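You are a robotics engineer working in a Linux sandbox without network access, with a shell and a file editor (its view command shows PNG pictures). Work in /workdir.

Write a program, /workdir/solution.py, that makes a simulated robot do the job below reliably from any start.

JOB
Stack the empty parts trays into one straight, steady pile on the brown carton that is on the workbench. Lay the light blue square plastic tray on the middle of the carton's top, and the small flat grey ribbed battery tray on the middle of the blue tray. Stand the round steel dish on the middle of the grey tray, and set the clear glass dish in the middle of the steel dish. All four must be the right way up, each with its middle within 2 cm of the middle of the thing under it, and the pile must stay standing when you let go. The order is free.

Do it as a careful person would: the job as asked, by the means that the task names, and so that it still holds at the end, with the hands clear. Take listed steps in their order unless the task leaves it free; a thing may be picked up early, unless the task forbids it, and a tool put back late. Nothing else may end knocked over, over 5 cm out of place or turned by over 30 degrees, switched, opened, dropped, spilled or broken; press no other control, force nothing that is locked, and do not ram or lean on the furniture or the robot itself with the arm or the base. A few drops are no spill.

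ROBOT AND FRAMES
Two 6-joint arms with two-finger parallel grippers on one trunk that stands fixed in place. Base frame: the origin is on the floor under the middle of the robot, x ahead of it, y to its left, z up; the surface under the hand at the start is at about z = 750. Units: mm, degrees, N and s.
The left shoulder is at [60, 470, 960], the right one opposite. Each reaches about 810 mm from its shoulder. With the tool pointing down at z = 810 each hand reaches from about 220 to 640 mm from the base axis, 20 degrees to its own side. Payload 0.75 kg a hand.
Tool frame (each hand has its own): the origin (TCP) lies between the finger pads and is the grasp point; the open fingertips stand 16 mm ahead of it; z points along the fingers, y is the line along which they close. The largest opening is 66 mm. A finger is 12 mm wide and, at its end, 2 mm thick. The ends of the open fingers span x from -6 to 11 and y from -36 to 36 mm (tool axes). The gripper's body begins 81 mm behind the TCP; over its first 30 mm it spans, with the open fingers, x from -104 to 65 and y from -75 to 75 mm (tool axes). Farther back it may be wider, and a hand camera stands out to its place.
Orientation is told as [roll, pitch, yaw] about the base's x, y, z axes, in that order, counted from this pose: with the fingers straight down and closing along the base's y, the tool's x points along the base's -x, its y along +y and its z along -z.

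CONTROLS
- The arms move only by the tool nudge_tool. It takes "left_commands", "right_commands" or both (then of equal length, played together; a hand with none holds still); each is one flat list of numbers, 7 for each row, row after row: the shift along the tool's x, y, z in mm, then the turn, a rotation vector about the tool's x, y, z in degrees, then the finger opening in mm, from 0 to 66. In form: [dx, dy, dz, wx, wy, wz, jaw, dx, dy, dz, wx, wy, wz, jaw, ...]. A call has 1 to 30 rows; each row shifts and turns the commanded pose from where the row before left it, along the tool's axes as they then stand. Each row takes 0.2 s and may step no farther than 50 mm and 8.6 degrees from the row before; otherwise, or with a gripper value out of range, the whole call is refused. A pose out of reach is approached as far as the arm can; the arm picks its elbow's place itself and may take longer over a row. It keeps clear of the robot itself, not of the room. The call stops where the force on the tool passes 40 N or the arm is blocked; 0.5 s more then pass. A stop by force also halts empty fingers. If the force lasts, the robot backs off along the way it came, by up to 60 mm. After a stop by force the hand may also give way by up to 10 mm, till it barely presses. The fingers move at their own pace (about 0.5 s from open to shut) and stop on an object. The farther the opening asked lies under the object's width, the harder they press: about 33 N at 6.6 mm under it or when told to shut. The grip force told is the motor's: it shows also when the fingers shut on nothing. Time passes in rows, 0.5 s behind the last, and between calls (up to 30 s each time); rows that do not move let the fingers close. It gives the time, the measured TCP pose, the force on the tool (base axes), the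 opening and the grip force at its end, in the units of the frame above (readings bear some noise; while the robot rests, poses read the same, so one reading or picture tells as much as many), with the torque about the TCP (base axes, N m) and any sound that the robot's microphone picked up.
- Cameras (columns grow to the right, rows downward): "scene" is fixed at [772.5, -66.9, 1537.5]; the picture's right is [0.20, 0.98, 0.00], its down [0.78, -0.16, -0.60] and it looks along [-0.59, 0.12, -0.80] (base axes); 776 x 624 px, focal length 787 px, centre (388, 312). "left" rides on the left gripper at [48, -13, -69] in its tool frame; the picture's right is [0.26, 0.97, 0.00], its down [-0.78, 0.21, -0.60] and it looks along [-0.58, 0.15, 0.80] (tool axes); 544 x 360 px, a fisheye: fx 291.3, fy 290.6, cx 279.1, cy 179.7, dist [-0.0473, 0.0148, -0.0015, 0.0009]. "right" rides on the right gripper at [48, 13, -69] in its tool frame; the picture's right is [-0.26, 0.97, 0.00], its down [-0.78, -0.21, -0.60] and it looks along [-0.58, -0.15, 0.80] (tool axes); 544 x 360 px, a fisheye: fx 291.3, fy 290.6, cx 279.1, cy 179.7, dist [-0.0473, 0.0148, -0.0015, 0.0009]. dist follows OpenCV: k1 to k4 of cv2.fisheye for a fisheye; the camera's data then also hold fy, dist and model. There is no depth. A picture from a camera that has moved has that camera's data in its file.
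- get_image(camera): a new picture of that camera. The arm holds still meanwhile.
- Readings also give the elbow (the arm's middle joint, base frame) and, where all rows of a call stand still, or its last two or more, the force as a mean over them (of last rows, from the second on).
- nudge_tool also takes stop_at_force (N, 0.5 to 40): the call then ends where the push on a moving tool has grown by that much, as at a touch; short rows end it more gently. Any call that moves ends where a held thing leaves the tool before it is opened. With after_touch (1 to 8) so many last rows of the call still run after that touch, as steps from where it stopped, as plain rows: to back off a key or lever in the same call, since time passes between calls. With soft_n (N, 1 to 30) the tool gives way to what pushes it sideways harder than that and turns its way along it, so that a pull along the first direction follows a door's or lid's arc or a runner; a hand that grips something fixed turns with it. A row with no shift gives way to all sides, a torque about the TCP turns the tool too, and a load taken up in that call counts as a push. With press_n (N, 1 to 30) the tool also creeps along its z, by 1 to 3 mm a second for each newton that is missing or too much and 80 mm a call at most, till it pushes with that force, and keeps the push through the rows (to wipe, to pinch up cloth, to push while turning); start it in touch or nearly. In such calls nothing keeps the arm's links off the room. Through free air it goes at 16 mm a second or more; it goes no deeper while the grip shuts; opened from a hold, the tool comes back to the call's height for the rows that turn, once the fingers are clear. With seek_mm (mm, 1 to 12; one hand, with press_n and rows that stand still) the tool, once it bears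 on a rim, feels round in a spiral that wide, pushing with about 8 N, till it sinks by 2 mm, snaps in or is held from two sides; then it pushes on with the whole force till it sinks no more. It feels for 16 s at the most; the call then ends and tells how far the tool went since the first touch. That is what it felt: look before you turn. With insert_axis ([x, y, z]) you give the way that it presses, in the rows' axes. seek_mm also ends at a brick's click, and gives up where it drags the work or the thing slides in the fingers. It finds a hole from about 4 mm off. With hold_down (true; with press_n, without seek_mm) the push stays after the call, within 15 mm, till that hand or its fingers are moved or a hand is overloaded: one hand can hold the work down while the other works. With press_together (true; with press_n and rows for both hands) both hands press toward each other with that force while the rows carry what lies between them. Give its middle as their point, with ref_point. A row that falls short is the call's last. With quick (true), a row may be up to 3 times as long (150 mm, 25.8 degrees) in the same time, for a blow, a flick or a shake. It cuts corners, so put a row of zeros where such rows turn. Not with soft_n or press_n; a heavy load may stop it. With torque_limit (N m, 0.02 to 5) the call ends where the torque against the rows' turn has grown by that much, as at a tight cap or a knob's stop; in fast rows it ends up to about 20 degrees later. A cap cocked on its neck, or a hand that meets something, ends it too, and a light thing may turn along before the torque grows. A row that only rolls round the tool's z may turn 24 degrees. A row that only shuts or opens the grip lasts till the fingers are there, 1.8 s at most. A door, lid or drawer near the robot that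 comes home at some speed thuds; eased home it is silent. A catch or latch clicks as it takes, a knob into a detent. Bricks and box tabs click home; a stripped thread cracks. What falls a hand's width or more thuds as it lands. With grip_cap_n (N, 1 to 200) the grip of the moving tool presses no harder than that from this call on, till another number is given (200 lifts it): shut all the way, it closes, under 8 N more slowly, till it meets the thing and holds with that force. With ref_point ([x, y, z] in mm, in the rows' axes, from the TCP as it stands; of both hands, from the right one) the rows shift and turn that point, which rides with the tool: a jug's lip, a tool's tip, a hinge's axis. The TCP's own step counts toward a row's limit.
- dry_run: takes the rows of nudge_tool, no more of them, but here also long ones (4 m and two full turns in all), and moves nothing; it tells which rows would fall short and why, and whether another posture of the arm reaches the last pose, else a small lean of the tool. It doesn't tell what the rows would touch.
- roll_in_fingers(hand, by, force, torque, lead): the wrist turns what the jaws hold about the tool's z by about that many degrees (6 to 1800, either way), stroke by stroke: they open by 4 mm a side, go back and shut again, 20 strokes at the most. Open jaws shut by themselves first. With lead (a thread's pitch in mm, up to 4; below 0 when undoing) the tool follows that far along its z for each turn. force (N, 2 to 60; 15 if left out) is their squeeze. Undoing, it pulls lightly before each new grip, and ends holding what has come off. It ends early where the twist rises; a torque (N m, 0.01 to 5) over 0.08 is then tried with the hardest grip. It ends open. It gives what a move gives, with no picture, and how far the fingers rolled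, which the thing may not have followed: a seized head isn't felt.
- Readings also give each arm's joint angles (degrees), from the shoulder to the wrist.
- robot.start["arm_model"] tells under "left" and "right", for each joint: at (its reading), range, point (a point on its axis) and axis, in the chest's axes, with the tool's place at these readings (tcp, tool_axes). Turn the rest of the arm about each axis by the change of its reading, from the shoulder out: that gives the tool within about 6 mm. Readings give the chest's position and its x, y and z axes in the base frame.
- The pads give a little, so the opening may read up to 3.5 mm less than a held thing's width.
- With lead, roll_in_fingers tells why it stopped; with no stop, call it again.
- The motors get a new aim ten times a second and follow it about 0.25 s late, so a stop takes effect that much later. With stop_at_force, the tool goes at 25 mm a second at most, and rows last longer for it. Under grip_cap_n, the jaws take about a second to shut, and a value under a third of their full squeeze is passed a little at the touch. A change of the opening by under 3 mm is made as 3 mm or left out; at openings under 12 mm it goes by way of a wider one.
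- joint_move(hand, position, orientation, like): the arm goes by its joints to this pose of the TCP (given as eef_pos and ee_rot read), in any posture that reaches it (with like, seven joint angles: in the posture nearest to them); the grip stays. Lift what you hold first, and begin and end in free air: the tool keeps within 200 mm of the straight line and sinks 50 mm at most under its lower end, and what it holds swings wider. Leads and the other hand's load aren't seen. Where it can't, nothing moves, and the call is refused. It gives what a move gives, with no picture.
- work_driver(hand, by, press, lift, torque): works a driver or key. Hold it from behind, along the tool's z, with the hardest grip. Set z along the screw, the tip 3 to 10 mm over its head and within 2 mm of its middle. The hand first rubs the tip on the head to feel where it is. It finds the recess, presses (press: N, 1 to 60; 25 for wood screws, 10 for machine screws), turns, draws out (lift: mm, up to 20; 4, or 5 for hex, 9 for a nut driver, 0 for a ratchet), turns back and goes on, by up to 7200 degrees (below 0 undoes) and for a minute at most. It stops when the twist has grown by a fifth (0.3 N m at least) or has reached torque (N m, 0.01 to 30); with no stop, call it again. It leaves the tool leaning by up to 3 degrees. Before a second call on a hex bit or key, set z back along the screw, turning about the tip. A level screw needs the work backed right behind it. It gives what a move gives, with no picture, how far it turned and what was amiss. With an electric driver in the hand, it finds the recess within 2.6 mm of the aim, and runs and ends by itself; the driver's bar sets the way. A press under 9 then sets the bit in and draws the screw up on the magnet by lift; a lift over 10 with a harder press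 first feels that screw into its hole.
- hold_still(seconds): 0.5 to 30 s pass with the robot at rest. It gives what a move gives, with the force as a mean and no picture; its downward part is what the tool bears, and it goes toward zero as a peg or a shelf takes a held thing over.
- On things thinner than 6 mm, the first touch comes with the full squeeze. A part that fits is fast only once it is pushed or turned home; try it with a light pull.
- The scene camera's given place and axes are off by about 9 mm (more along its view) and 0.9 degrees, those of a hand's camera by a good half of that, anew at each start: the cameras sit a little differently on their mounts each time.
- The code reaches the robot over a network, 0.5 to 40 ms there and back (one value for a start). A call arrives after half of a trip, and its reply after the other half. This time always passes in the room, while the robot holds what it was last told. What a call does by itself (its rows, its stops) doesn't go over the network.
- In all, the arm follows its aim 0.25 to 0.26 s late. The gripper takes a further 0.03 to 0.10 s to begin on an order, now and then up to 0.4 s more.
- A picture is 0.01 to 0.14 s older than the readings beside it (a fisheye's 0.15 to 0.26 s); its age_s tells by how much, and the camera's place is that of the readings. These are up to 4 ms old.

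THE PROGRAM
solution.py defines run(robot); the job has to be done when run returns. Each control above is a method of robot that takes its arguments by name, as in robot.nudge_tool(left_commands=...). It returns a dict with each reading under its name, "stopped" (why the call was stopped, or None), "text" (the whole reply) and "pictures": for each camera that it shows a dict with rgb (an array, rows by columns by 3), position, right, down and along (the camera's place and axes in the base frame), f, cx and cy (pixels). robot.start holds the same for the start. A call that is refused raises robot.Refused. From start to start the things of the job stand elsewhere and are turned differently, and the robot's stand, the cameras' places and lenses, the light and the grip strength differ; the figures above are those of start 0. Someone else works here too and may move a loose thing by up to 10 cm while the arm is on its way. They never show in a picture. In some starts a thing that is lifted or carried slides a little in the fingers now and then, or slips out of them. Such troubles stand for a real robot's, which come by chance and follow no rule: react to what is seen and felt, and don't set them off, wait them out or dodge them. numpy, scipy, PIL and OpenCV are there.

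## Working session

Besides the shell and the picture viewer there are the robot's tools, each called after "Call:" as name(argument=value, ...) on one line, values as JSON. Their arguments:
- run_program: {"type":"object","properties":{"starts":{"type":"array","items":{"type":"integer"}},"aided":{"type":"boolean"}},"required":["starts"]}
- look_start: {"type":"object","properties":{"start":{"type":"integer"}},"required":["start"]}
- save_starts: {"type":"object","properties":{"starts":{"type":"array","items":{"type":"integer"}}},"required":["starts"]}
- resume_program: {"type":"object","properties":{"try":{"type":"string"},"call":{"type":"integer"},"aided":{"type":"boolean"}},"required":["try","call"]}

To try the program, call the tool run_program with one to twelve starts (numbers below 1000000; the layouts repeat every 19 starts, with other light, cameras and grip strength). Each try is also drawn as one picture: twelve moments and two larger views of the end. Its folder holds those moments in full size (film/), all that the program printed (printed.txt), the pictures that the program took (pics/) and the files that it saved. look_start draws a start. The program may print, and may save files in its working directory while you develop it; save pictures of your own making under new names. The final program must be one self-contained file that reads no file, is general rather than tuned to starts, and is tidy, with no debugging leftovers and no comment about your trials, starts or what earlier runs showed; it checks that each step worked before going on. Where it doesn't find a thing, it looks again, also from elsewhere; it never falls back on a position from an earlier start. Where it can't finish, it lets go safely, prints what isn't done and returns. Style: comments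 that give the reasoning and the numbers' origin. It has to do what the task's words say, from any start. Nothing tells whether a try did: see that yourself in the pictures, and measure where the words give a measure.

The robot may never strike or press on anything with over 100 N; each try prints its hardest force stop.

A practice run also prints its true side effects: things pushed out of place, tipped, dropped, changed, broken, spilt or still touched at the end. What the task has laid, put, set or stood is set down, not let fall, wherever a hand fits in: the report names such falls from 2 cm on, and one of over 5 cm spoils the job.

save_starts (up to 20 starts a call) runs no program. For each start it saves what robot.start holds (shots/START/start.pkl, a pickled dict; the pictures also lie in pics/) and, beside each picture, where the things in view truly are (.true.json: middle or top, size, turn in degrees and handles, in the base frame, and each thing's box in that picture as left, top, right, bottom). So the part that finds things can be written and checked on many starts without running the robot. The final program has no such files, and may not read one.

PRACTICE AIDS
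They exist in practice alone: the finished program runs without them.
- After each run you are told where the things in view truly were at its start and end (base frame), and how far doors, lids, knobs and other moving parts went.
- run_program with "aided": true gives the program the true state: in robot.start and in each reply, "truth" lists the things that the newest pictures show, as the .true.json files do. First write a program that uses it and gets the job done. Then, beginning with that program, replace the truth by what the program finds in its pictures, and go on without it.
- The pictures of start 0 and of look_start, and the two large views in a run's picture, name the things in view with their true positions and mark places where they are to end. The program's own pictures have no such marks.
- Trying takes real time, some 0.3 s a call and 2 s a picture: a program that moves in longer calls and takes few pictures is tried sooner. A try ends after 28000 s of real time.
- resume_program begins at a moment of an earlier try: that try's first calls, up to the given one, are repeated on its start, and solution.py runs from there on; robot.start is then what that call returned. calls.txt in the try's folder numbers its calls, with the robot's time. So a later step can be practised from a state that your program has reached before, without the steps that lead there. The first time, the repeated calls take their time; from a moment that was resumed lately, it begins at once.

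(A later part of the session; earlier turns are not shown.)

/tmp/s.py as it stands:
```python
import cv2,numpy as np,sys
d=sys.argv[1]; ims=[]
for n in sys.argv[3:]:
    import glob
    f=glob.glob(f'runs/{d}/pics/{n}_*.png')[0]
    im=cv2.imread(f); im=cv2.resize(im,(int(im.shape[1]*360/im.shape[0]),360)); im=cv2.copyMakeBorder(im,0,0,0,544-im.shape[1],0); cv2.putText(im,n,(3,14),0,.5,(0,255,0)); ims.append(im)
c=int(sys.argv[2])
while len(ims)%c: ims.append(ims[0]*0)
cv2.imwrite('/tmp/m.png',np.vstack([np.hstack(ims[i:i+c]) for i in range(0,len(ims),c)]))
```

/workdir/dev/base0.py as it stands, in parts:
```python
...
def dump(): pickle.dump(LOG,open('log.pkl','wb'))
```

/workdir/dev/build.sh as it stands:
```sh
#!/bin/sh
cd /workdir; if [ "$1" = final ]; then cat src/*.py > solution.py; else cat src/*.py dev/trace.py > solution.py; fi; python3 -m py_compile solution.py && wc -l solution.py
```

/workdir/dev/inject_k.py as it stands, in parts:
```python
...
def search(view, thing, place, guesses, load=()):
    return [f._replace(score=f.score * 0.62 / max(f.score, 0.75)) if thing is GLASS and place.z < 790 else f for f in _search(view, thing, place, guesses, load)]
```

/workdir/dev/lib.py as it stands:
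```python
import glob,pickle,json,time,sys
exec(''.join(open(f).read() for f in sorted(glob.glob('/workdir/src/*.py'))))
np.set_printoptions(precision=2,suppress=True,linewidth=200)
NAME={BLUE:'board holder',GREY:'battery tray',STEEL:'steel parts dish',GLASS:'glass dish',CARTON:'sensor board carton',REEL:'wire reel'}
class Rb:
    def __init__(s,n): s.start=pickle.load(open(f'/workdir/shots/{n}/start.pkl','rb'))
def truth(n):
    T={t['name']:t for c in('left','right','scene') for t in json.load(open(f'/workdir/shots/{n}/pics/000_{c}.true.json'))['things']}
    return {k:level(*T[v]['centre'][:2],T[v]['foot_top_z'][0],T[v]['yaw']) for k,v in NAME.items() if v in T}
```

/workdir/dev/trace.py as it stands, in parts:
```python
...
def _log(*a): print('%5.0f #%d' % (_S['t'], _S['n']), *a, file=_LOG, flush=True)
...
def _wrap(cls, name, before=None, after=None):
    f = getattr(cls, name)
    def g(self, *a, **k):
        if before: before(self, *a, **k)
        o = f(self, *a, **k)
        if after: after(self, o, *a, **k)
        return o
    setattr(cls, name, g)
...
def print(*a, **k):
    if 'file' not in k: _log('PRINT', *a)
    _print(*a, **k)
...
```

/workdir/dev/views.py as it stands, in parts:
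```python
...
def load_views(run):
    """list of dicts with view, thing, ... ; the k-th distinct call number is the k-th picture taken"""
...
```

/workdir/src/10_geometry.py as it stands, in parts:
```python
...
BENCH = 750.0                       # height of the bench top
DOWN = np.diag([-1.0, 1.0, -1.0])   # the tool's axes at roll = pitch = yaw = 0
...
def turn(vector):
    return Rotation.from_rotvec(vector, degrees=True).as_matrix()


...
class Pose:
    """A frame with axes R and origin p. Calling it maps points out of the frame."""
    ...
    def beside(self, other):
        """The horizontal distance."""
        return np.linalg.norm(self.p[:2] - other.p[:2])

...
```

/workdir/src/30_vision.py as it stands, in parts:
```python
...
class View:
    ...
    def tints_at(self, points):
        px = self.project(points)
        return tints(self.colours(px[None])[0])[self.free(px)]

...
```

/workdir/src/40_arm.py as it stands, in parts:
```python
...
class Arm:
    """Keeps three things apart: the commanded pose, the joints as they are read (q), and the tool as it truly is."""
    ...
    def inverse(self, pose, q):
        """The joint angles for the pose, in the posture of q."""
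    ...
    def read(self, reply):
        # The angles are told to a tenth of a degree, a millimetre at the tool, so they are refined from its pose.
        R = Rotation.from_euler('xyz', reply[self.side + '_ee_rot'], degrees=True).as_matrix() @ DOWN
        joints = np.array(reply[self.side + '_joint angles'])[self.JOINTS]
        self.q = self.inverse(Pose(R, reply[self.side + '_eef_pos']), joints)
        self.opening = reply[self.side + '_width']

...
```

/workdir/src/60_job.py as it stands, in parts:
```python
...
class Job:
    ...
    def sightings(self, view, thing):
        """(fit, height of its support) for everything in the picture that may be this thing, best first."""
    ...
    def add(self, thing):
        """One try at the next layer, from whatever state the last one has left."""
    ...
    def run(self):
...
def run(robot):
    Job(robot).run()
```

View /tmp/m.png

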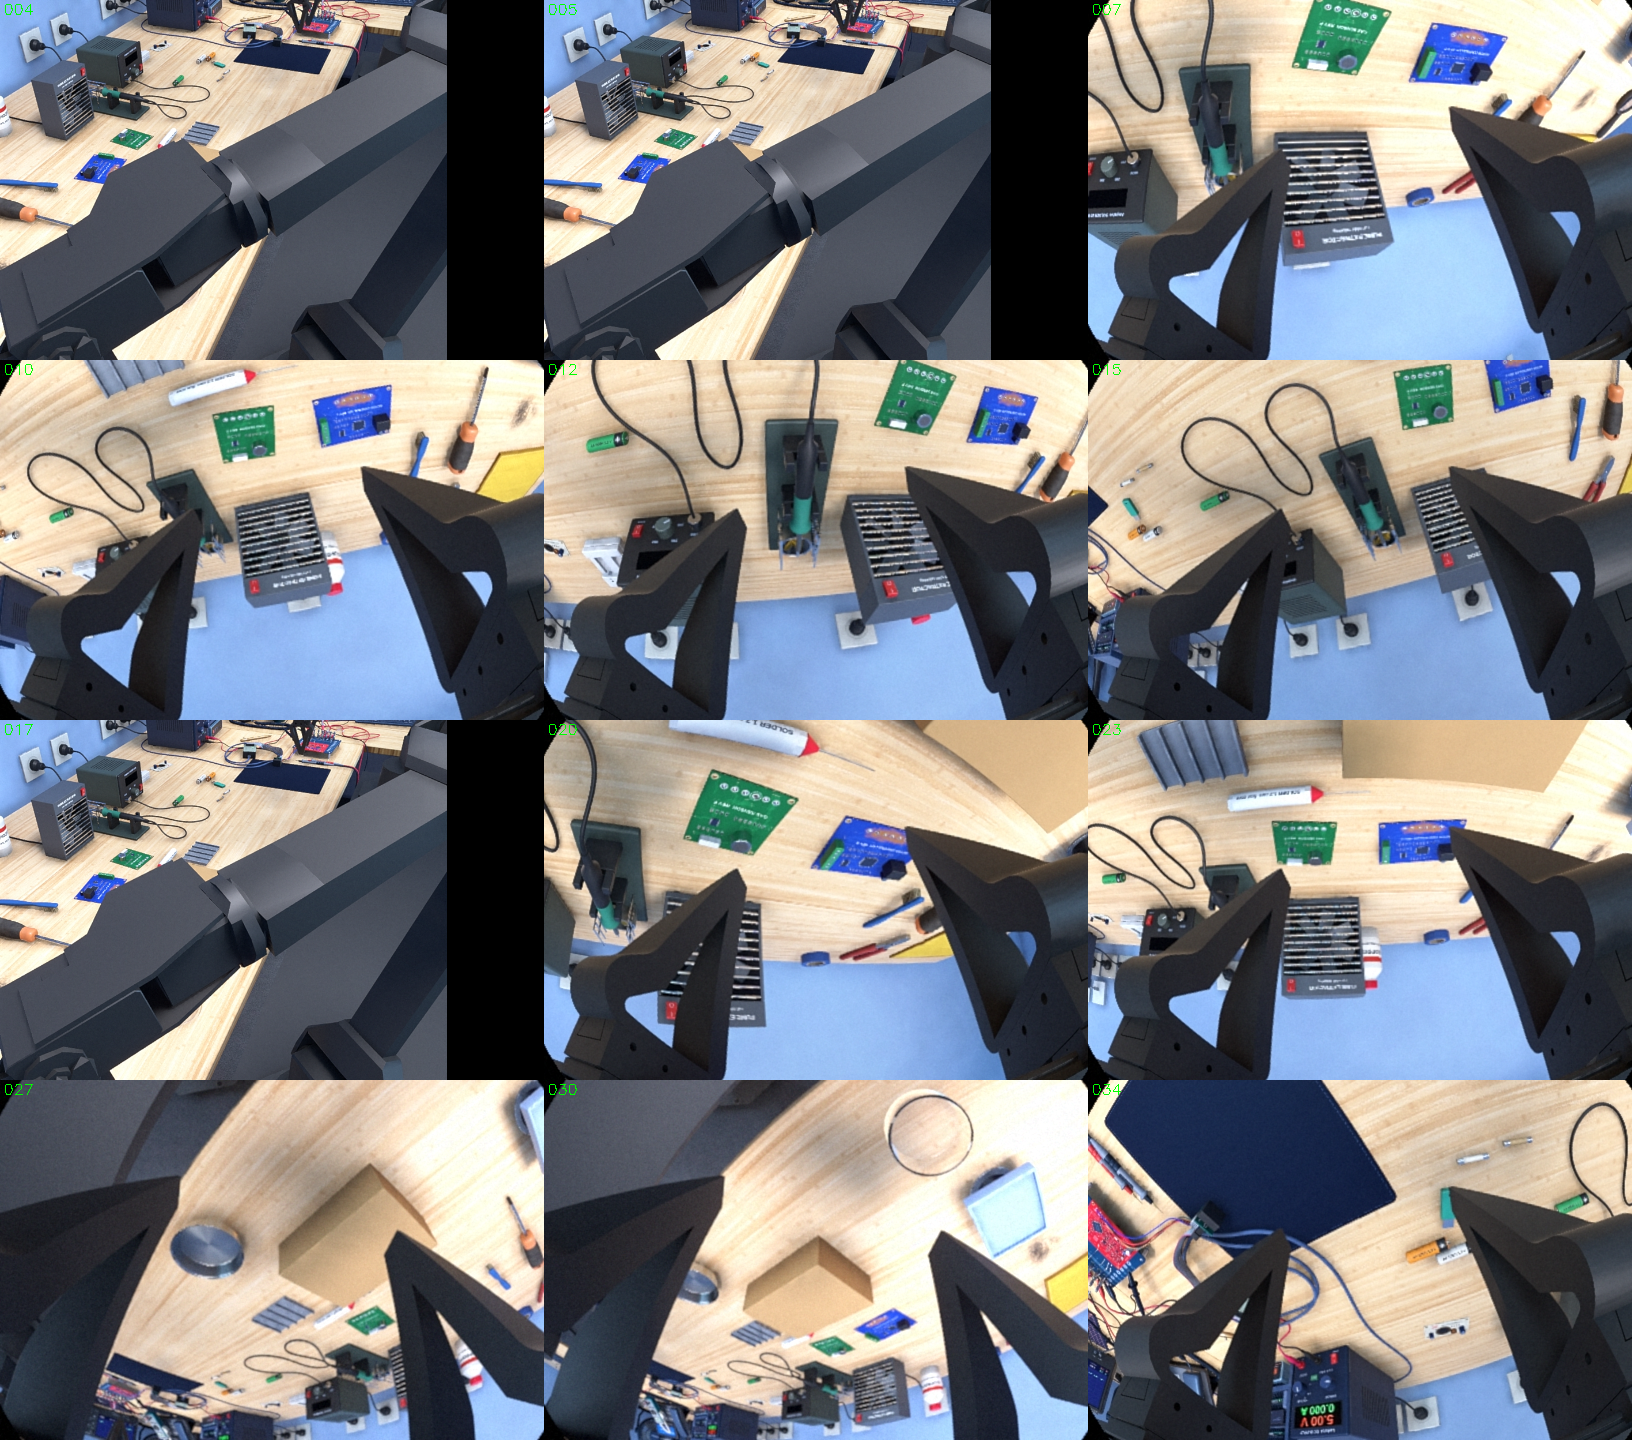

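```bash
cd /workdir && cat runs/052_start330/pics/000_scene.json; echo; sh dev/build.sh && cat >> solution.py <<'EOF'


TRIES = 2
_wrap(Job, 'plan', before=lambda self, *a: _log('WHERE', {str(k): (v.p.round().tolist(), round(v.yaw)) for k, v in self.where.items()}, [str(t) for t in self.lost], self.scene_shift, [a.bias for a in self.arms]))
EOF
```

```text
{"position": [62.9, 719.9, 1362.7], "right": [-0.9304, -0.3666, 0.0], "down": [-0.2205, 0.5596, -0.7989], "along": [0.2929, -0.7433, -0.6014], "f": 826.0, "cx": 388.0, "cy": 312.0, "age_s": 0.027}
1569 solution.py
```

Call:
run_program(starts=[330], aided=true)

```text
start 330: the program ran to its end; ended at 164 s after 69 calls; force stops 0; side effects: none; picture: runs/053_start330/film.png
truly, at the start (base frame, mm): board holder middle [450.0, 320.0, 797.0], turned -180.0 degrees; sensor board carton middle [424.0, 33.0, 775.0], turned 2.0 degrees; battery tray middle [477.0, -158.0, 754.0], turned -180.0 degrees; steel parts dish middle [301.0, -91.0, 763.0], turned -86.0 degrees; glass dish middle [323.0, 282.0, 766.0], turned -69.0 degrees; wire reel middle [450.0, 320.0, 770.0], turned 180.0 degrees; solder wire dispenser middle [536.0, -77.0, 758.0], turned 2.0 degrees; cross screwdriver middle [640.0, 235.0, 765.0], turned -175.0 degrees; sensor board middle [620.0, -80.0, 756.0], turned -96.0 degrees; controller board middle [620.0, 50.0, 758.0], turned -83.0 degrees; magnifying glass middle [620.0, 550.0, 759.0], turned -160.0 degrees; antistatic brush middle [722.0, 160.0, 756.0], turned -172.0 degrees; fume extractor switch middle [753.0, -113.0, 883.0], turned to -12.0 degrees (shut -12.0, open 12.0); soldering iron cord middle [621.0, -288.0, 757.0]; soldering iron middle [728.0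, -189.0, 794.0], turned -90.0 degrees
truly, at the end (base frame, mm): board holder middle [450.0, 320.0, 797.0], turned -180.0 degrees; sensor board carton middle [424.0, 33.0, 775.0], turned 2.0 degrees; battery tray middle [477.0, -158.0, 754.0], turned -180.0 degrees; steel parts dish middle [301.0, -91.0, 763.0], turned -86.0 degrees; glass dish middle [323.0, 282.0, 766.0], turned -69.0 degrees; cartridge fuse middle [545.0, -450.0, 753.0], turned -11.0 degrees; cartridge fuse middle [545.0, -500.0, 753.0], turned -11.0 degrees; leather desk pad middle [425.0, -688.0, 751.0], turned -179.0 degrees; usb stick middle [589.0, -541.0, 754.0], turned -110.0 degrees; soldering iron cord middle [621.0, -288.0, 757.0]; rechargeable battery middle [650.0, -390.0, 757.0], turned -180.0 degrees; rechargeable battery middle [630.0, -580.0, 757.0], turned -180.0 degrees; rechargeable battery middle [650.0, -550.0, 757.0], turned -180.0 degrees; solder wire dispenser middle [536.0, -77.0, 758.0], turned 2.0 degrees; debug adapter middle [466.0, -762.0, 766.0], turned -180.0 degrees
truly, parts that move: fume extractor switch turns from -12 (shut) to 12 (open) degrees: -12 at the start, -12 to -12 on the way, -12 at the end; temperature knob turns from 0 (shut) to 240 (open) degrees: 0 at the start, 0 to 0 on the way, 0 at the end; extractor rotor turns from 0 (shut) to 360 (open) degrees: 0 at the start, 0 to 0 on the way, 0 at the end; soldering station switch turns from -12 (shut) to 12 (open) degrees: -12 at the start, -12 to -12 on the way, -12 at the end
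Trouble: neither arm can take the blue tray to the pile.
Trouble: neither arm can take the blue tray to the pile.
Not done: the blue tray is not on the middle of the carton.
Not done: the grey tray is not on the middle of the blue tray.
Not done: the steel dish is not on the middle of the grey tray.
Not done: the glass dish is not on the middle of the steel dish.
```

```bash
cd /workdir && sed 's/  */ /g' runs/053_start330/log.txt | cut -c1-420 | head -80
```

```text
 7 #3 sight carton 0.52 1.00 z750 err [ 261.1 -207.7 0.5] yaw 86 tilt 2.4/0 | 0.49 1.00 z750 err [ 268.9 -206.3 2.2] yaw -87 tilt 2.3/0
 7 #3 sight blue tray 0.39 1.00 z750 err [ 158.4 -289.5 -37.7] yaw -76 tilt 11.3/0 | 0.39 1.00 z750 err [ 166.5 -298.6 -45.8] yaw -76 tilt 10.7/0
 7 #3 sight grey tray 0.81 1.00 z750 err [ 5.2 -30.7 0.4] yaw -0 tilt 0.3/0 | 0.80 1.00 z750 err [ 1.7 -22.8 5.7] yaw -0 tilt 0.2/0
 7 #3 sight steel dish 0.37 1.00 z750 err [ 383.8 -103.9 -0.5] yaw 0 tilt 4.7/0 | 0.36 1.00 z750 err [ 396. -121.4 -11.7] yaw 0 tilt 4.6/0
 7 #3 sight glass dish 
 7 #3 find
 7 #4 sight carton 0.52 1.00 z750 err [ 270.4 -215.2 -2.7] yaw -90 tilt 1.5/0 | 0.48 1.00 z750 err [244.3 -75.4 0.9] yaw 2 tilt 3.2/0
 18 #6 sight carton 0.51 1.00 z750 err [ 274.9 -203. -3.6] yaw -88 tilt 2.0/0 | 0.42 0.91 z750 err [ 257.4 -182.7 -1.1] yaw 1 tilt 2.9/0
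 22 #8 sight carton 0.55 1.00 z750 err [ 275.1 -241.6 16. ] yaw -89 tilt 5.3/0 | 0.48 0.96 z750 err [ 268.3 -263.6 -5.4] yaw 1 tilt 4.1/0
 22 #8 find
 26 #10 sight blue tray 0.38 1.00 z750 err [ 152.7 -310.4 -41. ] yaw -76 tilt 11.0/0 | 0.39 1.00 z750 err [ 159.3 -317.7 -47.4] yaw -76 tilt 10.6/0
 34 #12 sight blue tray 0.42 0.92 z750 at [632.7 54.6 753.8] y13 t8.4 | 0.42 0.53 z750 at [ 501.9 -167.7 745.9] y93 t5.5
 38 #14 sight blue tray 0.52 0.66 z750 err [ 15.4 -499.2 -47.2] yaw 6 tilt 3.9/0 | 0.42 1.00 z750 err [ 58.2 -497.1 -48.9] yaw 5 tilt 2.9/0
 44 #16 sight blue tray 0.48 1.00 z790 err [ 49.6 -902.8 2.5] yaw -85 tilt 6.1/0 | 0.45 1.00 z750 err [ 272.8 -502. -40.2] yaw 12 tilt 5.6/0
 48 #18 sight blue tray 0.53 0.94 z790 err [-10. 6.6 -12.2] yaw 4 tilt 2.3/0 | 0.45 0.93 z750 err [ 40.7 16.8 -45.8] yaw -86 tilt 2.5/0
 54 #20 sight blue tray 0.82 1.00 z790 err [ 2.6 -1.7 0.8] yaw 4 tilt 2.8/0 | 0.60 1.00 z750 err [ 39.7 -5.5 -30.1] yaw -86 tilt 2.6/0
 54 #20 find
 60 #22 sight steel dish 0.37 1.00 z750 err [ 375.6 -122.8 -1.2] yaw 0 tilt 4.1/0 | 0.36 1.00 z750 err [ 370.5 -115.2 3.7] yaw 0 tilt 4.3/0
 63 #24 sight steel dish 
 65 #26 sight steel dish 
 73 #29 sight steel dish 0.85 1.00 z750 err [11.6 -7. -2.9] yaw 0 tilt 1.4/0 | 0.46 1.00 z750 err [182.8 -55.8 -14.2] yaw 0 tilt 11.9/0
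 82 #33 sight steel dish 0.78 0.91 z750 err [-4.2 3.1 -4.8] yaw 0 tilt 1.0/0
 82 #33 find
 84 #34 move [-0.2 0.7 2.2 0.2 -0.1 0.1]
 87 #36 sight glass dish 
 92 #38 sight glass dish 0.58 1.00 z750 err [ 232.3 -544.3 8.5] yaw 0 tilt 0.7/0 | 0.60 1.00 z750 err [ 225. -534.5 13.6] yaw 0 tilt 0.4/0
 99 #41 sight glass dish 0.56 0.88 z750 err [ 244.1 -606.5 -4.9] yaw 0 tilt 0.2/0
 102 #43 sight glass dish 0.53 1.00 z750 err [ 233.4 -597.4 1.4] yaw 0 tilt 0.2/0
 108 #46 sight glass dish 0.81 1.00 z750 err [-4.5 1.4 0.1] yaw 0 tilt 0.3/0 | 0.57 1.00 z750 err [ 249. -548.9 0.7] yaw 0 tilt 0.9/0
 111 #48 sight glass dish 0.78 1.00 z750 err [1.4 3.4 1.1] yaw 0 tilt 0.4/0 | 0.42 1.00 z750 err [ 335.2 -409.1 16.4] yaw 0 tilt 0.9/0
 111 #48 WHERE {'carton': ([686.0, -199.0, 750.0], 92), 'blue tray': ([453.0, 325.0, 790.0], -177), 'grey tray': ([473.0, -206.0, 750.0], 0), 'steel dish': ([298.0, -85.0, 750.0], 1), 'wire reel': ([453.0, 325.0, 750.0], 0), 'glass dish': ([324.0, 285.0, 750.0], 0)} [] [ -8.9 -17.2 0. ] [array([ 0.7, 0.2, -0.1, -2.2, 0.5, 0.9]), array([-1.6, 0. , -0.5, 5.1, 0.3, -0.6])]
 111 #49 PLAN blue tray NONE
 111 #49 inspect_pile
 116 #51 sight carton 0.43 0.94 z750 err [234.2 -89.4 -6.9] yaw 88 tilt 4.1/0 | 0.42 0.95 z750 err [ 269.4 -246.7 -6.7] yaw 90 tilt 7.0/0
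 120 #52 move [ -2. 3.3 -20.6 1.9 1.1 -0.2]
 120 #53 sight carton 0.54 1.00 z750 err [264.8 -99.3 -7.3] yaw 89 tilt 4.8/0 | 0.52 1.00 z750 err [277.4 -99. -8.2] yaw -89 tilt 2.4/0
 124 #55 sight carton 0.45 0.88 z750 err [240.7 -42. 1.6] yaw -3 tilt 1.9/0 | 0.41 0.98 z750 err [268.7 -77.7 -9.3] yaw 85 tilt 3.0/0
 128 #57 sight carton 0.54 1.00 z750 err [297.1 -93.1 7.9] yaw -89 tilt 1.6/0 | 0.52 1.00 z750 err [247.6 -94.6 7.1] yaw 89 tilt 0.9/0
 128 #57 PILE carto [424. 33. 750.] t0
 133 #59 sight blue tray 0.81 1.00 z790 err [-1. 6.9 -3.2] yaw 1 tilt 0.2/0 | 0.62 1.00 z750 err [ 32.7 3.9 -34.8] yaw -89 tilt 0.5/0
 133 #59 WHERE {'carton': ([717.0, -63.0, 750.0], 92), 'blue tray': ([452.0, 328.0, 790.0], -179), 'grey tray': ([473.0, -206.0, 750.0], 0), 'steel dish': ([298.0, -85.0, 750.0], 1), 'wire reel': ([452.0, 328.0, 750.0], 0), 'glass dish': ([324.0, 285.0, 750.0], 0)} [] [ -8.9 -17.2 0. ] [array([ 0.4, 0.5, -0.4, -2.9, 0.7, -1.1]), array([-1.6, 0. , -0.5, 5.1, 0.3, -0.6])]
 133 #60 PLAN blue tray NONE
 133 #60 PRINT Trouble: neither arm can take the blue tray to the pile.
 133 #60 WHERE {'carton': ([717.0, -63.0, 750.0], 92), 'blue tray': ([452.0, 328.0, 790.0], -179), 'grey tray': ([473.0, -206.0, 750.0], 0), 'steel dish': ([298.0, -85.0, 750.0], 1), 'wire reel': ([452.0, 328.0, 750.0], 0), 'glass dish': ([324.0, 285.0, 750.0], 0)} [] [ -8.9 -17.2 0. ] [array([ 0.4, 0.5, -0.4, -2.9, 0.7, -1.1]), array([-1.6, 0. , -0.5, 5.1, 0.3, -0.6])]
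 133 #61 PLAN blue tray NONE
 133 #61 inspect_pile
 147 #63 sight carton 0.46 0.87 z750 err [267.3 -81.1 -12.2] yaw 90 tilt 0.8/0 | 0.40 0.91 z750 err [280.2 -78.8 -10.1] yaw 87 tilt 1.3/0
 151 #65 sight carton 0.57 1.00 z750 err [297.4 -92.9 3.5] yaw -89 tilt 0.3/0 | 0.50 1.00 z750 err [245. -95.3 2.3] yaw 90 tilt 1.0/0
 151 #65 PILE carto [424. 33. 750.] t0
 155 #67 sight blue tray 0.80 1.00 z790 err [ 1.7 6.6 -1.9] yaw 1 tilt 0.2/0 | 0.60 1.00 z750 err [ 36.2 3.6 -32.7] yaw -89 tilt 0.4/0
 155 #67 WHERE {'carton': ([720.0, -62.0, 750.0], 92), 'blue tray': ([453.0, 326.0, 790.0], -179), 'grey tray': ([473.0, -206.0, 750.0], 0), 'steel dish': ([298.0, -85.0, 750.0], 1), 'wire reel': ([453.0, 326.0, 750.0], 0), 'glass dish': ([324.0, 285.0, 750.0], 0)} [] [ -8.9 -17.2 0. ] [array([ 0.5, 0.7, -0.7, -2.7, 0.6, -1.3]), array([-1.6, 0. , -0.5, 5.1, 0.3, -0.6])]
 155 #68 PLAN blue tray NONE
 155 #68 PRINT Trouble: neither arm can take the blue tray to the pile.
 164 #69 PRINT Not done: the blue tray is not on the middle of the carton.
 164 #69 PRINT Not done: the grey tray is not on the middle of the blue tray.
 164 #69 PRINT Not done: the steel dish is not on the middle of the grey tray.
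 164 #69 PRINT Not done: the glass dish is not on the middle of the steel dish.
 164 #69 cpu 72
```

```bash
cd /workdir && python3 - <<'EOF'
import glob,json,numpy as np,re
C={}
for f in glob.glob('runs/*/pics/000_scene.json')+glob.glob('shots/*/pics/000_scene.json'):
    n=int(re.search(r'(?:start|shots/)(\d+)',f)[1])
    if re.match(r'runs/04[12789]',f): continue
    C[n]=json.load(open(f))
print(len(C))
import pickle; pickle.dump(C,open('/tmp/cams.pkl','wb'))
rows=sorted((np.degrees(np.arctan2(c['position'][1],c['position'][0]-420)),n,c['position'],c['f']) for n,c in C.items())
for i in range(0,len(rows),3): print(' | '.join('%4.0f %3d %s'%(a,n,np.round(p).astype(int)) for a,n,p,f in rows[i:i+3]))
EOF
grep -h 'sight carton' runs/0[3-5]*/log.txt | python3 -c "
import sys,re,numpy as np
T=[];F=[]
for l in sys.stdin:
    for m in re.finditer(r'([\d.]+) ([\d.]+) z750 err \[(.*?)\]',l):
        e=np.array(m[3].split(),float); (T if np.hypot(*e[:2])<25 and m.start()<40 else F if np.hypot(*e[:2])>90 else []).append(float(m[1]))
print(len(T),np.percentile(T,[0,1,3,10,25,50])); print(len(F),np.sort(F)[-30:])"
```

```text
200
-150 108 [-263 -388 1401] | -146 201 [-158 -386 1526] | -143  21 [ -86 -387 1457]
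-141 241 [-108 -429 1479] | -141 239 [-206 -514 1382] | -137 115 [ -75 -456 1350]
-104 228 [ 267 -636 1346] | -100 336 [ 295 -676 1405] |  -96 109 [ 347 -730 1370]
 -95 319 [ 358 -730 1325] |  -95 118 [ 338 -973 1513] |  -84 265 [ 514 -882 1678]
 -82 208 [ 511 -672 1371] |  -82 240 [ 522 -732 1339] |  -81  23 [ 504 -534 1459]
 -80 310 [ 550 -707 1313] |  -78 289 [ 544 -583 1375] |  -77 297 [ 584 -715 1324]
 -75 340 [ 563 -535 1472] |  -75 218 [ 546 -471 1588] |  -73  13 [ 700 -912 1569]
 -71 235 [ 589 -506 1379] |  -71 308 [ 610 -544 1380] |  -68 275 [ 657 -584 1442]
 -66 110 [ 652 -525 1490] |  -64  34 [ 677 -525 1476] |  -64  25 [ 683 -533 1473]
 -63 327 [ 665 -480 1411] |  -63  31 [ 877 -880 1519] |  -62 216 [ 783 -682 1628]
 -62 234 [ 718 -554 1429] |  -62 227 [ 721 -559 1414] |  -62   2 [ 670 -461 1437]
 -61 248 [ 851 -791 1465] |  -61 268 [ 701 -504 1384] |  -60 303 [ 714 -506 1474]
 -59 107 [ 686 -446 1534] |  -59 233 [ 760 -566 1477] |  -58 221 [ 779 -566 1345]
 -57 206 [ 889 -734 1647] |  -57 252 [ 820 -620 1376] |  -57 112 [ 660 -365 1554]
 -56 219 [ 797 -566 1365] |  -56 282 [ 789 -543 1343] |  -56  16 [ 948 -774 1556]
 -55 255 [ 711 -420 1847] |  -55   5 [ 834 -590 1396] |  -54   6 [ 767 -479 1468]
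 -54 280 [ 836 -572 1326] |  -54 294 [ 775 -482 1468] |  -53 315 [ 681 -350 1531]
 -53 245 [ 687 -357 1544] |  -52 204 [ 807 -488 1444] |  -52 325 [ 633 -268 1640]
 -51 220 [ 703 -353 1513] |  -51 318 [ 811 -480 1446] |  -51 311 [ 768 -426 1316]
 -51 257 [ 828 -496 1405] |  -50 263 [ 863 -533 1816] |  -49 104 [ 856 -510 1368]
 -49  35 [ 852 -489 1337] |  -48 205 [ 742 -355 1556] |  -48 274 [ 759 -373 1855]
 -47  14 [ 899 -512 1321] |  -46  27 [ 949 -549 1597] |  -46 338 [ 769 -358 1538]
 -45  30 [ 696 -280 1555] |  -45 244 [ 864 -450 1364] |  -45  19 [ 701 -284 1519]
 -45   7 [ 798 -379 1335] |  -45  37 [ 751 -330 1577] |  -44 339 [ 731 -295 1572]
 -42  24 [ 830 -371 1555] |  -42 215 [ 937 -459 1313] |  -42 279 [ 817 -352 1477]
 -40 309 [ 848 -360 1547] |  -40 322 [ 839 -351 1507] |  -39 254 [ 743 -264 1484]
 -39 105 [ 790 -296 1565] |  -38 117 [ 866 -347 1587] |  -37 225 [ 844 -321 1479]
 -33 236 [ 729 -203 1508] |  -33 226 [ 850 -280 1462] |  -31   1 [ 758 -206 1519]
 -31   9 [ 840 -248 1567] |  -29 304 [ 808 -216 1468] |  -19 306 [ 863 -150 1576]
 -19 341 [ 888 -158 1553] |  -19 211 [ 811 -131 1524] |  -17  10 [ 804 -120 1600]
 -17  11 [ 732  -96 1581] |  -17  15 [ 851 -132 1559] |  -16 326 [ 934 -144 1541]
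 -13 298 [ 918 -116 1467] |  -11 316 [ 798  -73 1578] |  -11   0 [ 772  -67 1538]
  -5 324 [ 813  -32 1528] |   -4 321 [ 791  -27 1578] |   -1   8 [ 795   -6 1538]
  -0 101 [ 895   -3 1571] |    9 300 [ 828   66 1579] |    9 317 [ 901   79 1485]
   9 305 [ 820   66 1528] |   12 260 [ 790   77 1579] |   13 223 [ 821   92 1589]
  18 102 [ 811  124 1527] |   20 291 [ 906  175 1542] |   21 292 [ 766  134 1556]
  23 256 [ 890  199 1554] |   26 116 [ 892  231 1419] |   27 242 [ 977  280 1866]
  34 212 [1016  407 1640] |   35 335 [ 767  247 1540] |   40  32 [ 765  288 1529]
  41 249 [ 780  312 1482] |   41 230 [ 923  439 1788] |   42 302 [ 759  311 1529]
  43   3 [1066  611 1671] |   44 261 [ 889  447 1850] |   44 250 [1021  574 1564]
  44 271 [1002  557 1698] |   44  28 [ 899  465 1395] |   44 229 [ 768  338 1502]
  45 290 [ 778  352 1510] |   45 278 [ 819  394 1392] |   45 283 [ 832  417 1398]
  45 251 [ 709  293 1594] |   46 323 [ 857  445 1808] |   47  22 [ 802  405 1517]
  47  18 [ 826  443 1480] |   47 334 [ 788  402 1391] |   48  20 [ 797  412 1436]
  49 281 [ 834  479 1353] |   50 301 [ 717  351 1541] |   51  17 [ 829  506 1310]
  51 222 [ 765  433 1432] |   52 203 [ 669  313 1574] |   52 259 [ 939  654 1628]
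  52 276 [ 977  716 1571] |   52 246 [ 976  722 1662] |   54 200 [ 750  451 1455]
  54 111 [ 789  508 1358] |   54 238 [ 773  490 1398] |   55 100 [ 777  507 1358]
  55 210 [ 895  680 1676] |   55 113 [ 802  548 1407] |   56 209 [ 768  514 1307]
  56 293 [ 699  417 1551] |   57 264 [ 750  506 1393] |   58 329 [ 749  520 1475]
  59 314 [ 766  574 1840] |   59 299 [ 688  450 1500] |   59 332 [ 835  703 1775]
  60 243 [ 714  514 1419] |   60 313 [ 742  562 1441] |   60 267 [ 729  541 1386]
  60 312 [ 766  609 1360] |   61 106 [ 681  479 1432] |   62 269 [ 876  858 1449]
  62 214 [ 702  540 1375] |   63 328 [ 698  550 1363] |   63 288 [ 644  449 1571]
  64   4 [ 672  519 1501] |   64  36 [ 620  417 1551] |   65 287 [ 616  416 1530]
  65 307 [ 656  504 1523] |   65  33 [ 598  382 1590] |   66 337 [ 653  515 1461]
  66  26 [ 628  461 1541] |   67 253 [ 637  501 1552] |   67 114 [ 673  585 1313]
  67 320 [ 650  554 1414] |   68 224 [ 618  501 1487] |   70 277 [ 620  555 1402]
  71  38 [ 602  526 1433] |   73 237 [ 704  922 1619] |   73 295 [ 662  790 1709]
  77  29 [ 620  893 1606] |   78 231 [ 635 1020 1387] |   82 202 [ 512  634 1372]
  82 286 [ 558 1037 2072] |   83 213 [ 502  625 1513] |   94 284 [ 372  744 1339]
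  97 103 [ 318  837 1296] |   97 247 [ 340  646 1384] |  103 273 [ 242  790 1307]
 105 207 [ 235  708 1321] |  109 272 [ 166  758 1726] |  116 330 [  63  720 1363]
 140 296 [-170  500 1421] |  142 258 [-241  520 1329] |  142 266 [-201  478 1303]
 144 262 [-134  402 1410] |  144 285 [-165  419 1400] |  145 333 [ -28  309 1605]
 148  12 [-165  368 1523] |  150 217 [-288  412 1396] |  151 331 [-310  402 1374]
 153 270 [-237  335 1580] |  153 232 [-355  394 1448]
1061 [0.39 0.6  0.64 0.7  0.72 0.77]
338 [0.54 0.54 0.54 0.54 0.55 0.55 0.55 0.56 0.56 0.57 0.57 0.57 0.57 0.58
 0.58 0.58 0.59 0.59 0.59 0.59 0.59 0.59 0.6  0.6  0.61 0.62 0.65 0.68
 0.71 0.73]
```

```bash
cd /workdir && cat src/10_geometry.py | sed -n 1,90p; cat > dev/park.py <<'EOF'
exec(open('/workdir/dev/lib.py').read())
C=pickle.load(open('/tmp/cams.pkl','rb'))
rb=Rb(200); arms=[Arm(rb,s) for s in ('left','right')]
print(rb.start['arm_model']['left']['range'], arms[0].links, arms[0].points)
G=np.array([(x,y,BENCH+20) for x in range(230,561,30) for y in range(-400,401,40)],float)
def spine(arm,pose):
    q=arm.inverse(pose,arm.q); so=Pose(np.eye(3),np.zeros(3)); P=[]
    for point,axis,angle in zip(arm.points,arm.axes,q-arm.home):
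        P.append(so(point)); R=turn(axis*angle); so=so@Pose(R,point-R@point)
    J=np.array([P[1],P[2],P[4],pose.p]); return np.vstack([np.linspace(J[i],J[i+1],10) for i in range(3)]),q
def hidden(cam,S,r=50):
    d=G-cam; d/=np.linalg.norm(d,axis=1,keepdims=True)
    return (np.linalg.norm(np.cross(d[:,None],(S-cam)[None]),axis=2)<r).any(1).mean()
def cand(arm,az,r,z=980):
    R=turn([0,0,az*arm.sign]); return Pose(R@DOWN,[*(arm.shoulder+R@[r,0,0])[:2],z])
for arm in arms:
    K=[('own',Pose(DOWN,[310,400*arm.sign,960])),('out',Pose(turn([0,0,50*arm.sign])@DOWN,[190,640*arm.sign,980]))]+[(f'{az}/{r}',cand(arm,az,r)) for az,r in ((20,260),(90,220),(120,220),(-60,220),(20,400),(50,400))]
    S=[spine(arm,p) for _,p in K]; print(arm.side,[k for k,_ in K])
    for n,c in sorted(C.items(),key=lambda nc:np.arctan2(nc[1]['position'][1],nc[1]['position'][0]-420)):
        cam=np.array(c['position']); h=[hidden(cam,s) for s,q in S]
        now=1 if arm.shoulder[0]<cam[0]<700 and cam[1]*arm.sign>450 else 0
        if h[now]>0.04: print(n,cam.round(),'now',now,np.array(h))
EOF
python3 dev/park.py
```

```text
"""Stacks the blue tray, the grey tray, the steel dish and the glass dish on the carton.

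The arms' readings are off by millimetres and degrees, the scene camera by centimetres, and there is no depth.
So every thing is measured by fitting its known edges to a picture, and what decides is always seen in one
picture of the hand's camera: first the thing beside the fingers, then the held thing over the pile. Errors of
the readings shift both alike and drop out.

For each layer, from the bottom up: look at the pile and at the thing, choose arm and grasp, pinch a wall (the
things are all wider than the jaws open), look how it sits in the fingers, line it up, lower it till it stands,
let go, and look whether it sits well. A step that fails raises Trouble; the hand is then freed and the layer is
begun again from what the cameras show.

Units are mm and degrees. Poses are in the base frame unless a comment says otherwise.
"""
import copy
import itertools
from collections import namedtuple

import cv2
import numpy as np
from scipy.spatial.transform import Rotation

BENCH = 750.0                       # height of the bench top
DOWN = np.diag([-1.0, 1.0, -1.0])   # the tool's axes at roll = pitch = yaw = 0


class Trouble(Exception):
    """A step did not work out; the message says what was seen or felt."""


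# ---------------------------------------------------------------------------------------------------------------------
# Poses

def turn(vector):
    return Rotation.from_rotvec(vector, degrees=True).as_matrix()


def turn_of(R):
    return Rotation.from_matrix(R).as_rotvec(degrees=True)


def wrap(angle, period=360):
    return (angle + period / 2) % period - period / 2


class Pose:
    """A frame with axes R and origin p. Calling it maps points out of the frame."""

    def __init__(self, R, p):
        self.R, self.p = np.array(R, float), np.array(p, float)

    def __matmul__(self, other):
        return Pose(self.R @ other.R, self.R @ other.p + self.p)

    def __call__(self, points):
        return np.asarray(points) @ self.R.T + self.p

    def inv(self):
        # Not the transpose: with that, rounding errors would double each time that one pose corrects another.
        R = np.linalg.inv(self.R)
        return Pose(R, -R @ self.p)

    def moved(self, step):
        """Shifted by step[:3] and turned about its own origin by step[3:], in outer axes."""
        return Pose(turn(step[3:]) @ self.R if len(step) > 3 else self.R, self.p + step[:3])

    def raised(self, height):
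        return self.moved([0, 0, height])

    def minus(self, other):
        """The step that moves the other pose onto this one."""
        return np.r_[self.p - other.p, turn_of(self.R @ other.R.T)]

    def beside(self, other):
        """The horizontal distance."""
        return np.linalg.norm(self.p[:2] - other.p[:2])

    @property
    def yaw(self):
        return np.degrees(np.arctan2(self.R[1, 0] - self.R[0, 1], self.R[0, 0] + self.R[1, 1]))

    @property
    def tilt(self):
        return np.degrees(np.arccos(np.clip(self.R[2, 2], -1, 1)))


def level(x, y, z, yaw=0):
    return Pose(turn([0, 0, yaw]), [x, y, z])


[[-175.0, 175.0], [-104.0, 70.0], [0.0, 0.0], [2.0, 178.0], [-175.0, 175.0], [-105.0, 126.0], [-175.0, 175.0]] [305.79 299.99 199.72] [[  60.   469.9  911.9]
 [  60.   469.9  959.9]
 [ 148.9  356.7 1229.7]
 [ 272.   200.  1212.2]
 [ 333.5  121.7 1203.4]
 [ 332.7  122.8 1098.7]]
left ['own', 'out', '20/260', '90/220', '120/220', '-60/220', '20/400', '50/400']
330 [  63.  720. 1363.] now 1 [0.59 0.91 0.73 0.13 0.   0.31 0.69 0.96]
296 [-170.  500. 1421.] now 0 [0.15 0.43 0.19 0.32 0.   0.34 0.05 0.01]
258 [-241.  520. 1329.] now 0 [0.14 0.25 0.17 0.21 0.01 0.25 0.09 0.05]
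266 [-201.  478. 1303.] now 0 [0.09 0.21 0.11 0.18 0.01 0.2  0.05 0.01]
262 [-134.  402. 1410.] now 0 [0.04 0.19 0.   0.15 0.   0.29 0.   0.  ]
285 [-165.  419. 1400.] now 0 [0.05 0.19 0.01 0.15 0.   0.24 0.   0.  ]
12 [-165.  368. 1523.] now 0 [0.04 0.06 0.   0.09 0.   0.29 0.   0.  ]
right ['own', 'out', '20/260', '90/220', '120/220', '-60/220', '20/400', '50/400']
201 [-158. -386. 1526.] now 0 [0.05 0.08 0.   0.12 0.   0.31 0.   0.  ]
21 [ -86. -387. 1457.] now 0 [0.05 0.08 0.   0.16 0.   0.37 0.   0.  ]
241 [-108. -429. 1479.] now 0 [0.06 0.17 0.04 0.25 0.   0.41 0.   0.  ]
239 [-206. -514. 1382.] now 0 [0.15 0.34 0.19 0.27 0.   0.23 0.08 0.04]
115 [ -75. -456. 1350.] now 0 [0.12 0.71 0.2  0.43 0.   0.43 0.   0.  ]
```

```bash
cd /workdir && python3 - <<'EOF'
import glob,re,numpy as np
F=[];T=[]
for f in sorted(glob.glob('runs/0[3-5]*/log.txt')):
    for l in open(f):
        if 'sight carton' not in l: continue
        for i,m in enumerate(re.finditer(r'([\d.]+) ([\d.]+) z750 err \[(.*?)\]',l)):
            e=np.array(m[3].split(),float); d=np.hypot(*e[:2])
            if d>90 and float(m[1])>0.565: F.append((m[1],m[2],f[5:17],l.split()[1],i,e.round().tolist()))
            if d<25 and i==0 and float(m[1])<0.63: T.append((m[1],m[2],f[5:17],l.split()[1]))
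for x in sorted(F): print(*x)
print(*[' '.join(t) for t in sorted(T)],sep=' | ')
EOF
python3 /tmp/s.py 052_start330 1 000 2>/dev/null; cp runs/052_start330/pics/000_scene.png /tmp/m.png; cat dev/gload.py dev/bench_scene.py
```

```text
0.57 0.44 030_start272 #453 0 [16.0, -600.0, 3.0]
0.57 0.84 030_start272 #248 0 [91.0, -670.0, 15.0]
0.57 0.85 030_start272 #203 1 [85.0, -660.0, 21.0]
0.57 1.00 053_start330 #65 0 [297.0, -93.0, 4.0]
0.58 0.58 030_start272 #71 0 [10.0, -590.0, 2.0]
0.58 0.85 044_start215 #18 1 [21.0, -650.0, 16.0]
0.58 0.86 030_start272 #346 0 [94.0, -677.0, 16.0]
0.59 0.71 038_start216 #5 1 [224.0, -59.0, -1.0]
0.59 0.71 043_start216 #5 1 [221.0, -56.0, 1.0]
0.59 0.73 035_start216 #5 1 [228.0, -63.0, -6.0]
0.59 0.81 030_start272 #248 1 [82.0, -655.0, 20.0]
0.59 0.82 030_start272 #346 1 [88.0, -658.0, 22.0]
0.59 0.85 030_start272 #395 0 [96.0, -672.0, 18.0]
0.60 0.72 034_start216 #5 1 [228.0, -62.0, -6.0]
0.60 0.72 036_start216 #5 1 [227.0, -62.0, -7.0]
0.61 0.69 043_start206 #5 1 [190.0, -76.0, 0.0]
0.62 0.56 036_start240 #57 1 [1.0, 109.0, 2.0]
0.65 0.63 030_start272 #293 0 [69.0, -699.0, 11.0]
0.68 0.57 044_start214 #5 1 [-40.0, 126.0, 11.0]
0.71 0.50 030_start272 #450 0 [48.0, -704.0, 8.0]
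0.73 0.48 030_start272 #450 1 [38.0, -684.0, 14.0]
0.39 0.45 030_start272 #147 | 0.40 0.42 030_start272 #439 | 0.40 0.44 030_start272 #192 | 0.46 0.44 030_start272 #282 | 0.57 0.97 035_start221 #156 | 0.58 0.97 035_start221 #61 | 0.58 1.00 035_start221 #158 | 0.58 1.00 035_start221 #36 | 0.59 0.99 035_start221 #144 | 0.60 0.76 030_start262 #74 | 0.60 0.99 035_start221 #34 | 0.60 0.99 035_start221 #46 | 0.60 1.00 035_start221 #48 | 0.61 0.70 032_start204 #61 | 0.61 0.79 030_start243 #110 | 0.61 1.00 035_start221 #63 | 0.62 0.74 030_start262 #72 | 0.62 0.74 051_start262 #70 | 0.62 0.75 043_start228 #77 | 0.62 0.76 051_start262 #138 | 0.62 0.79 030_start243 #71 | 0.62 1.00 032_start204 #5 | 0.62 1.00 035_start221 #146 | 0.62 1.00 037_start204 #5
exec(open('/workdir/dev/views.py').read())
def gathered():
    out=[]
    for f in sorted(glob.glob('/workdir/runs/*/gather.pkl')):
        n=int(f.split('start')[-1].split('/')[0])
        for i,d in enumerate(pickle.load(open(f,'rb'))):
            if d['side']=='scene': v=View(d['pic'],camera_of(d['pic'])); v.wood=v.bench_tint()
            else: v=View(d['pic'],Pose(*d['cam']),d['wood']); v.hidden=d['hidden']
            d.update(view=v,start=n,i=i,T={k:level(*t['centre'][:2],t['foot_top_z'][0],t['yaw']) for k,nm in NAME.items() for t in d['truth'] if t['name']==nm})
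            out.append(d)
    return out
exec(open('/workdir/dev/lib.py').read())
from multiprocessing import Pool
def one(n):
    st=Rb(n).start; pic=st['pictures']['scene']; v=View(pic,camera_of(pic)); v.wood=v.bench_tint(); T=truth(n); out=[]
    for thing in ORDER:
        job=Job.__new__(Job); job.pile=[CARTON]; job.handled=set(); job.in_vain=[]; job.where={}
        S=job.sightings(v,thing)
        good=[quality(f) for f,z in S if f.pose.beside(T[thing])<50 and abs(z-T[thing].p[2])<10]; bad=[(quality(f),f,z) for f,z in S if not(f.pose.beside(T[thing])<50 and abs(z-T[thing].p[2])<10)]
        g=max(good,default=0); b=bad[0] if bad else (0,); ok=S and S[0][0].pose.beside(T[thing])<50 and abs(S[0][1]-T[thing].p[2])<10
        if not ok: out.append('%s good %.2f bad %.2f %s'%(thing.name[:5],g,b[0],b[0] and (b[1].pose.p-T[thing].p).round()))
    return n,out
with Pool(2) as p:
    for n,o in p.imap(one,range(39)):
        if o: print(n,*o,sep=' | ')
```

View /workdir/runs/052_start330/pics/000_scene.png

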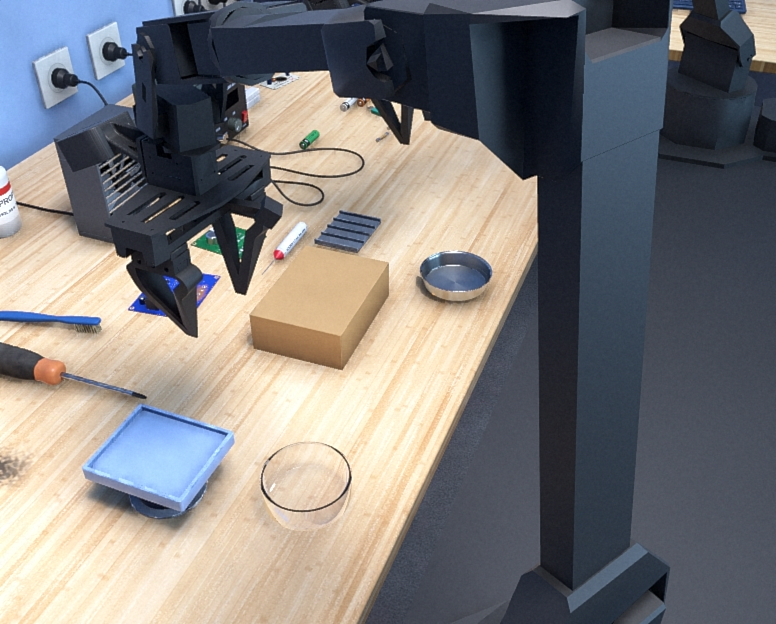

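```bash
cd /workdir && cat > dev/cartcol.py <<'EOF'
exec(open('/workdir/dev/views.py').read())
import os
from multiprocessing import Pool
def feats(v,pose):
    grid=np.mgrid[-1:1:19j,-1:1:19j].reshape(2,-1).T*CARTON.half*0.9
    return v.tints_at(pose(np.c_[grid,np.full(len(grid),50)]))-v.wood
def one(run):
    out=[]
    try: V=load_views(run)
    except Exception as e: return out
    T=truth(int(run.split('start')[1])%19)[CARTON]
    seen=set(); k=0
    for d in V:
        if d['kind']!='sight' or d['file'] in seen: continue
        seen.add(d['file']); k+=1
        if not (run[:3] in ('051','053') or run=='030_start272' and k%3==0 or k<=4): continue
        job=Job.__new__(Job); job.pile=[CARTON]; job.handled=set(); job.in_vain=[]; job.where={}; job.astray={}
        v=d['view']; S=job.sightings(v,CARTON); got=[]
        for f,z in S:
            if f.score<0.47 or any(f.pose.beside(g)<30 for g in got): continue
            got.append(f.pose); dist=f.pose.beside(T)
            if dist<25 or dist>110: out.append((run,d['n'],d['side'],dist<25,k<=3,f.score,f.seen,f.pose.p,feats(v,f.pose)))
    return out
runs=[r for r in sorted(os.listdir('/workdir/runs')) if r[:3]>='025' and r[:3] not in('041','042') and os.path.exists(f'/workdir/runs/{r}/views.pkl')]
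with Pool(2) as p: R=sum(p.map(one,runs,1),[])
pickle.dump(R,open('/tmp/cc.pkl','wb'))
EOF
time python3 dev/cartcol.py; python3 - <<'EOF'
import pickle,numpy as np
np.set_printoptions(precision=2,suppress=True,linewidth=200)
R=pickle.load(open('/tmp/cc.pkl','rb'))
def third(x): return np.median(x[np.argsort(x[:,1])[:len(x)//3]],axis=0)
for name,sel in (('true bare',lambda r:r[3] and r[4]),('true other',lambda r:r[3] and not r[4]),('false',lambda r:not r[3])):
    Q=[r for r in R if sel(r)]; print(name,len(Q))
    for k,f in (('score',lambda r:r[5]),('third l',lambda r:third(r[8])[0]),('third b',lambda r:third(r[8])[1]),('third g',lambda r:third(r[8])[2]),('med l',lambda r:np.median(r[8][:,0])),('med b',lambda r:np.median(r[8][:,1])),('p15 l',lambda r:np.percentile(r[8][:,0],15)),('dark',lambda r:(r[8][:,0]<-1).mean())):
        print('   %-8s'%k,np.percentile([f(r) for r in Q],[0,2,10,25,50,75,90,98,100]))
EOF
```

```text
multiprocessing.pool.RemoteTraceback: 
"""
Traceback (most recent call last):
  File "/workdir/dev/cartcol.py", line 18, in one
    v=d['view']; S=job.sightings(v,CARTON); got=[]
                   ~~~~~~~~~~~~~^^^^^^^^^^
  File "<string>", line 977, in sightings
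  File "<string>", line 905, in layers
AttributeError: 'Job' object has no attribute 'held'
"""

The above exception was the direct cause of the following exception:

Traceback (most recent call last):
  File "/workdir/dev/cartcol.py", line 25, in <module>
    with Pool(2) as p: R=sum(p.map(one,runs,1),[])
                             ~~~~~^^^^^^^^^^^^
AttributeError: 'Job' object has no attribute 'held'

real	1m35.467s
user	2m34.104s
sys	0m23.659s
Traceback (most recent call last):
  File "<stdin>", line 3, in <module>
FileNotFoundError: [Errno 2] No such file or directory: '/tmp/cc.pkl'
```

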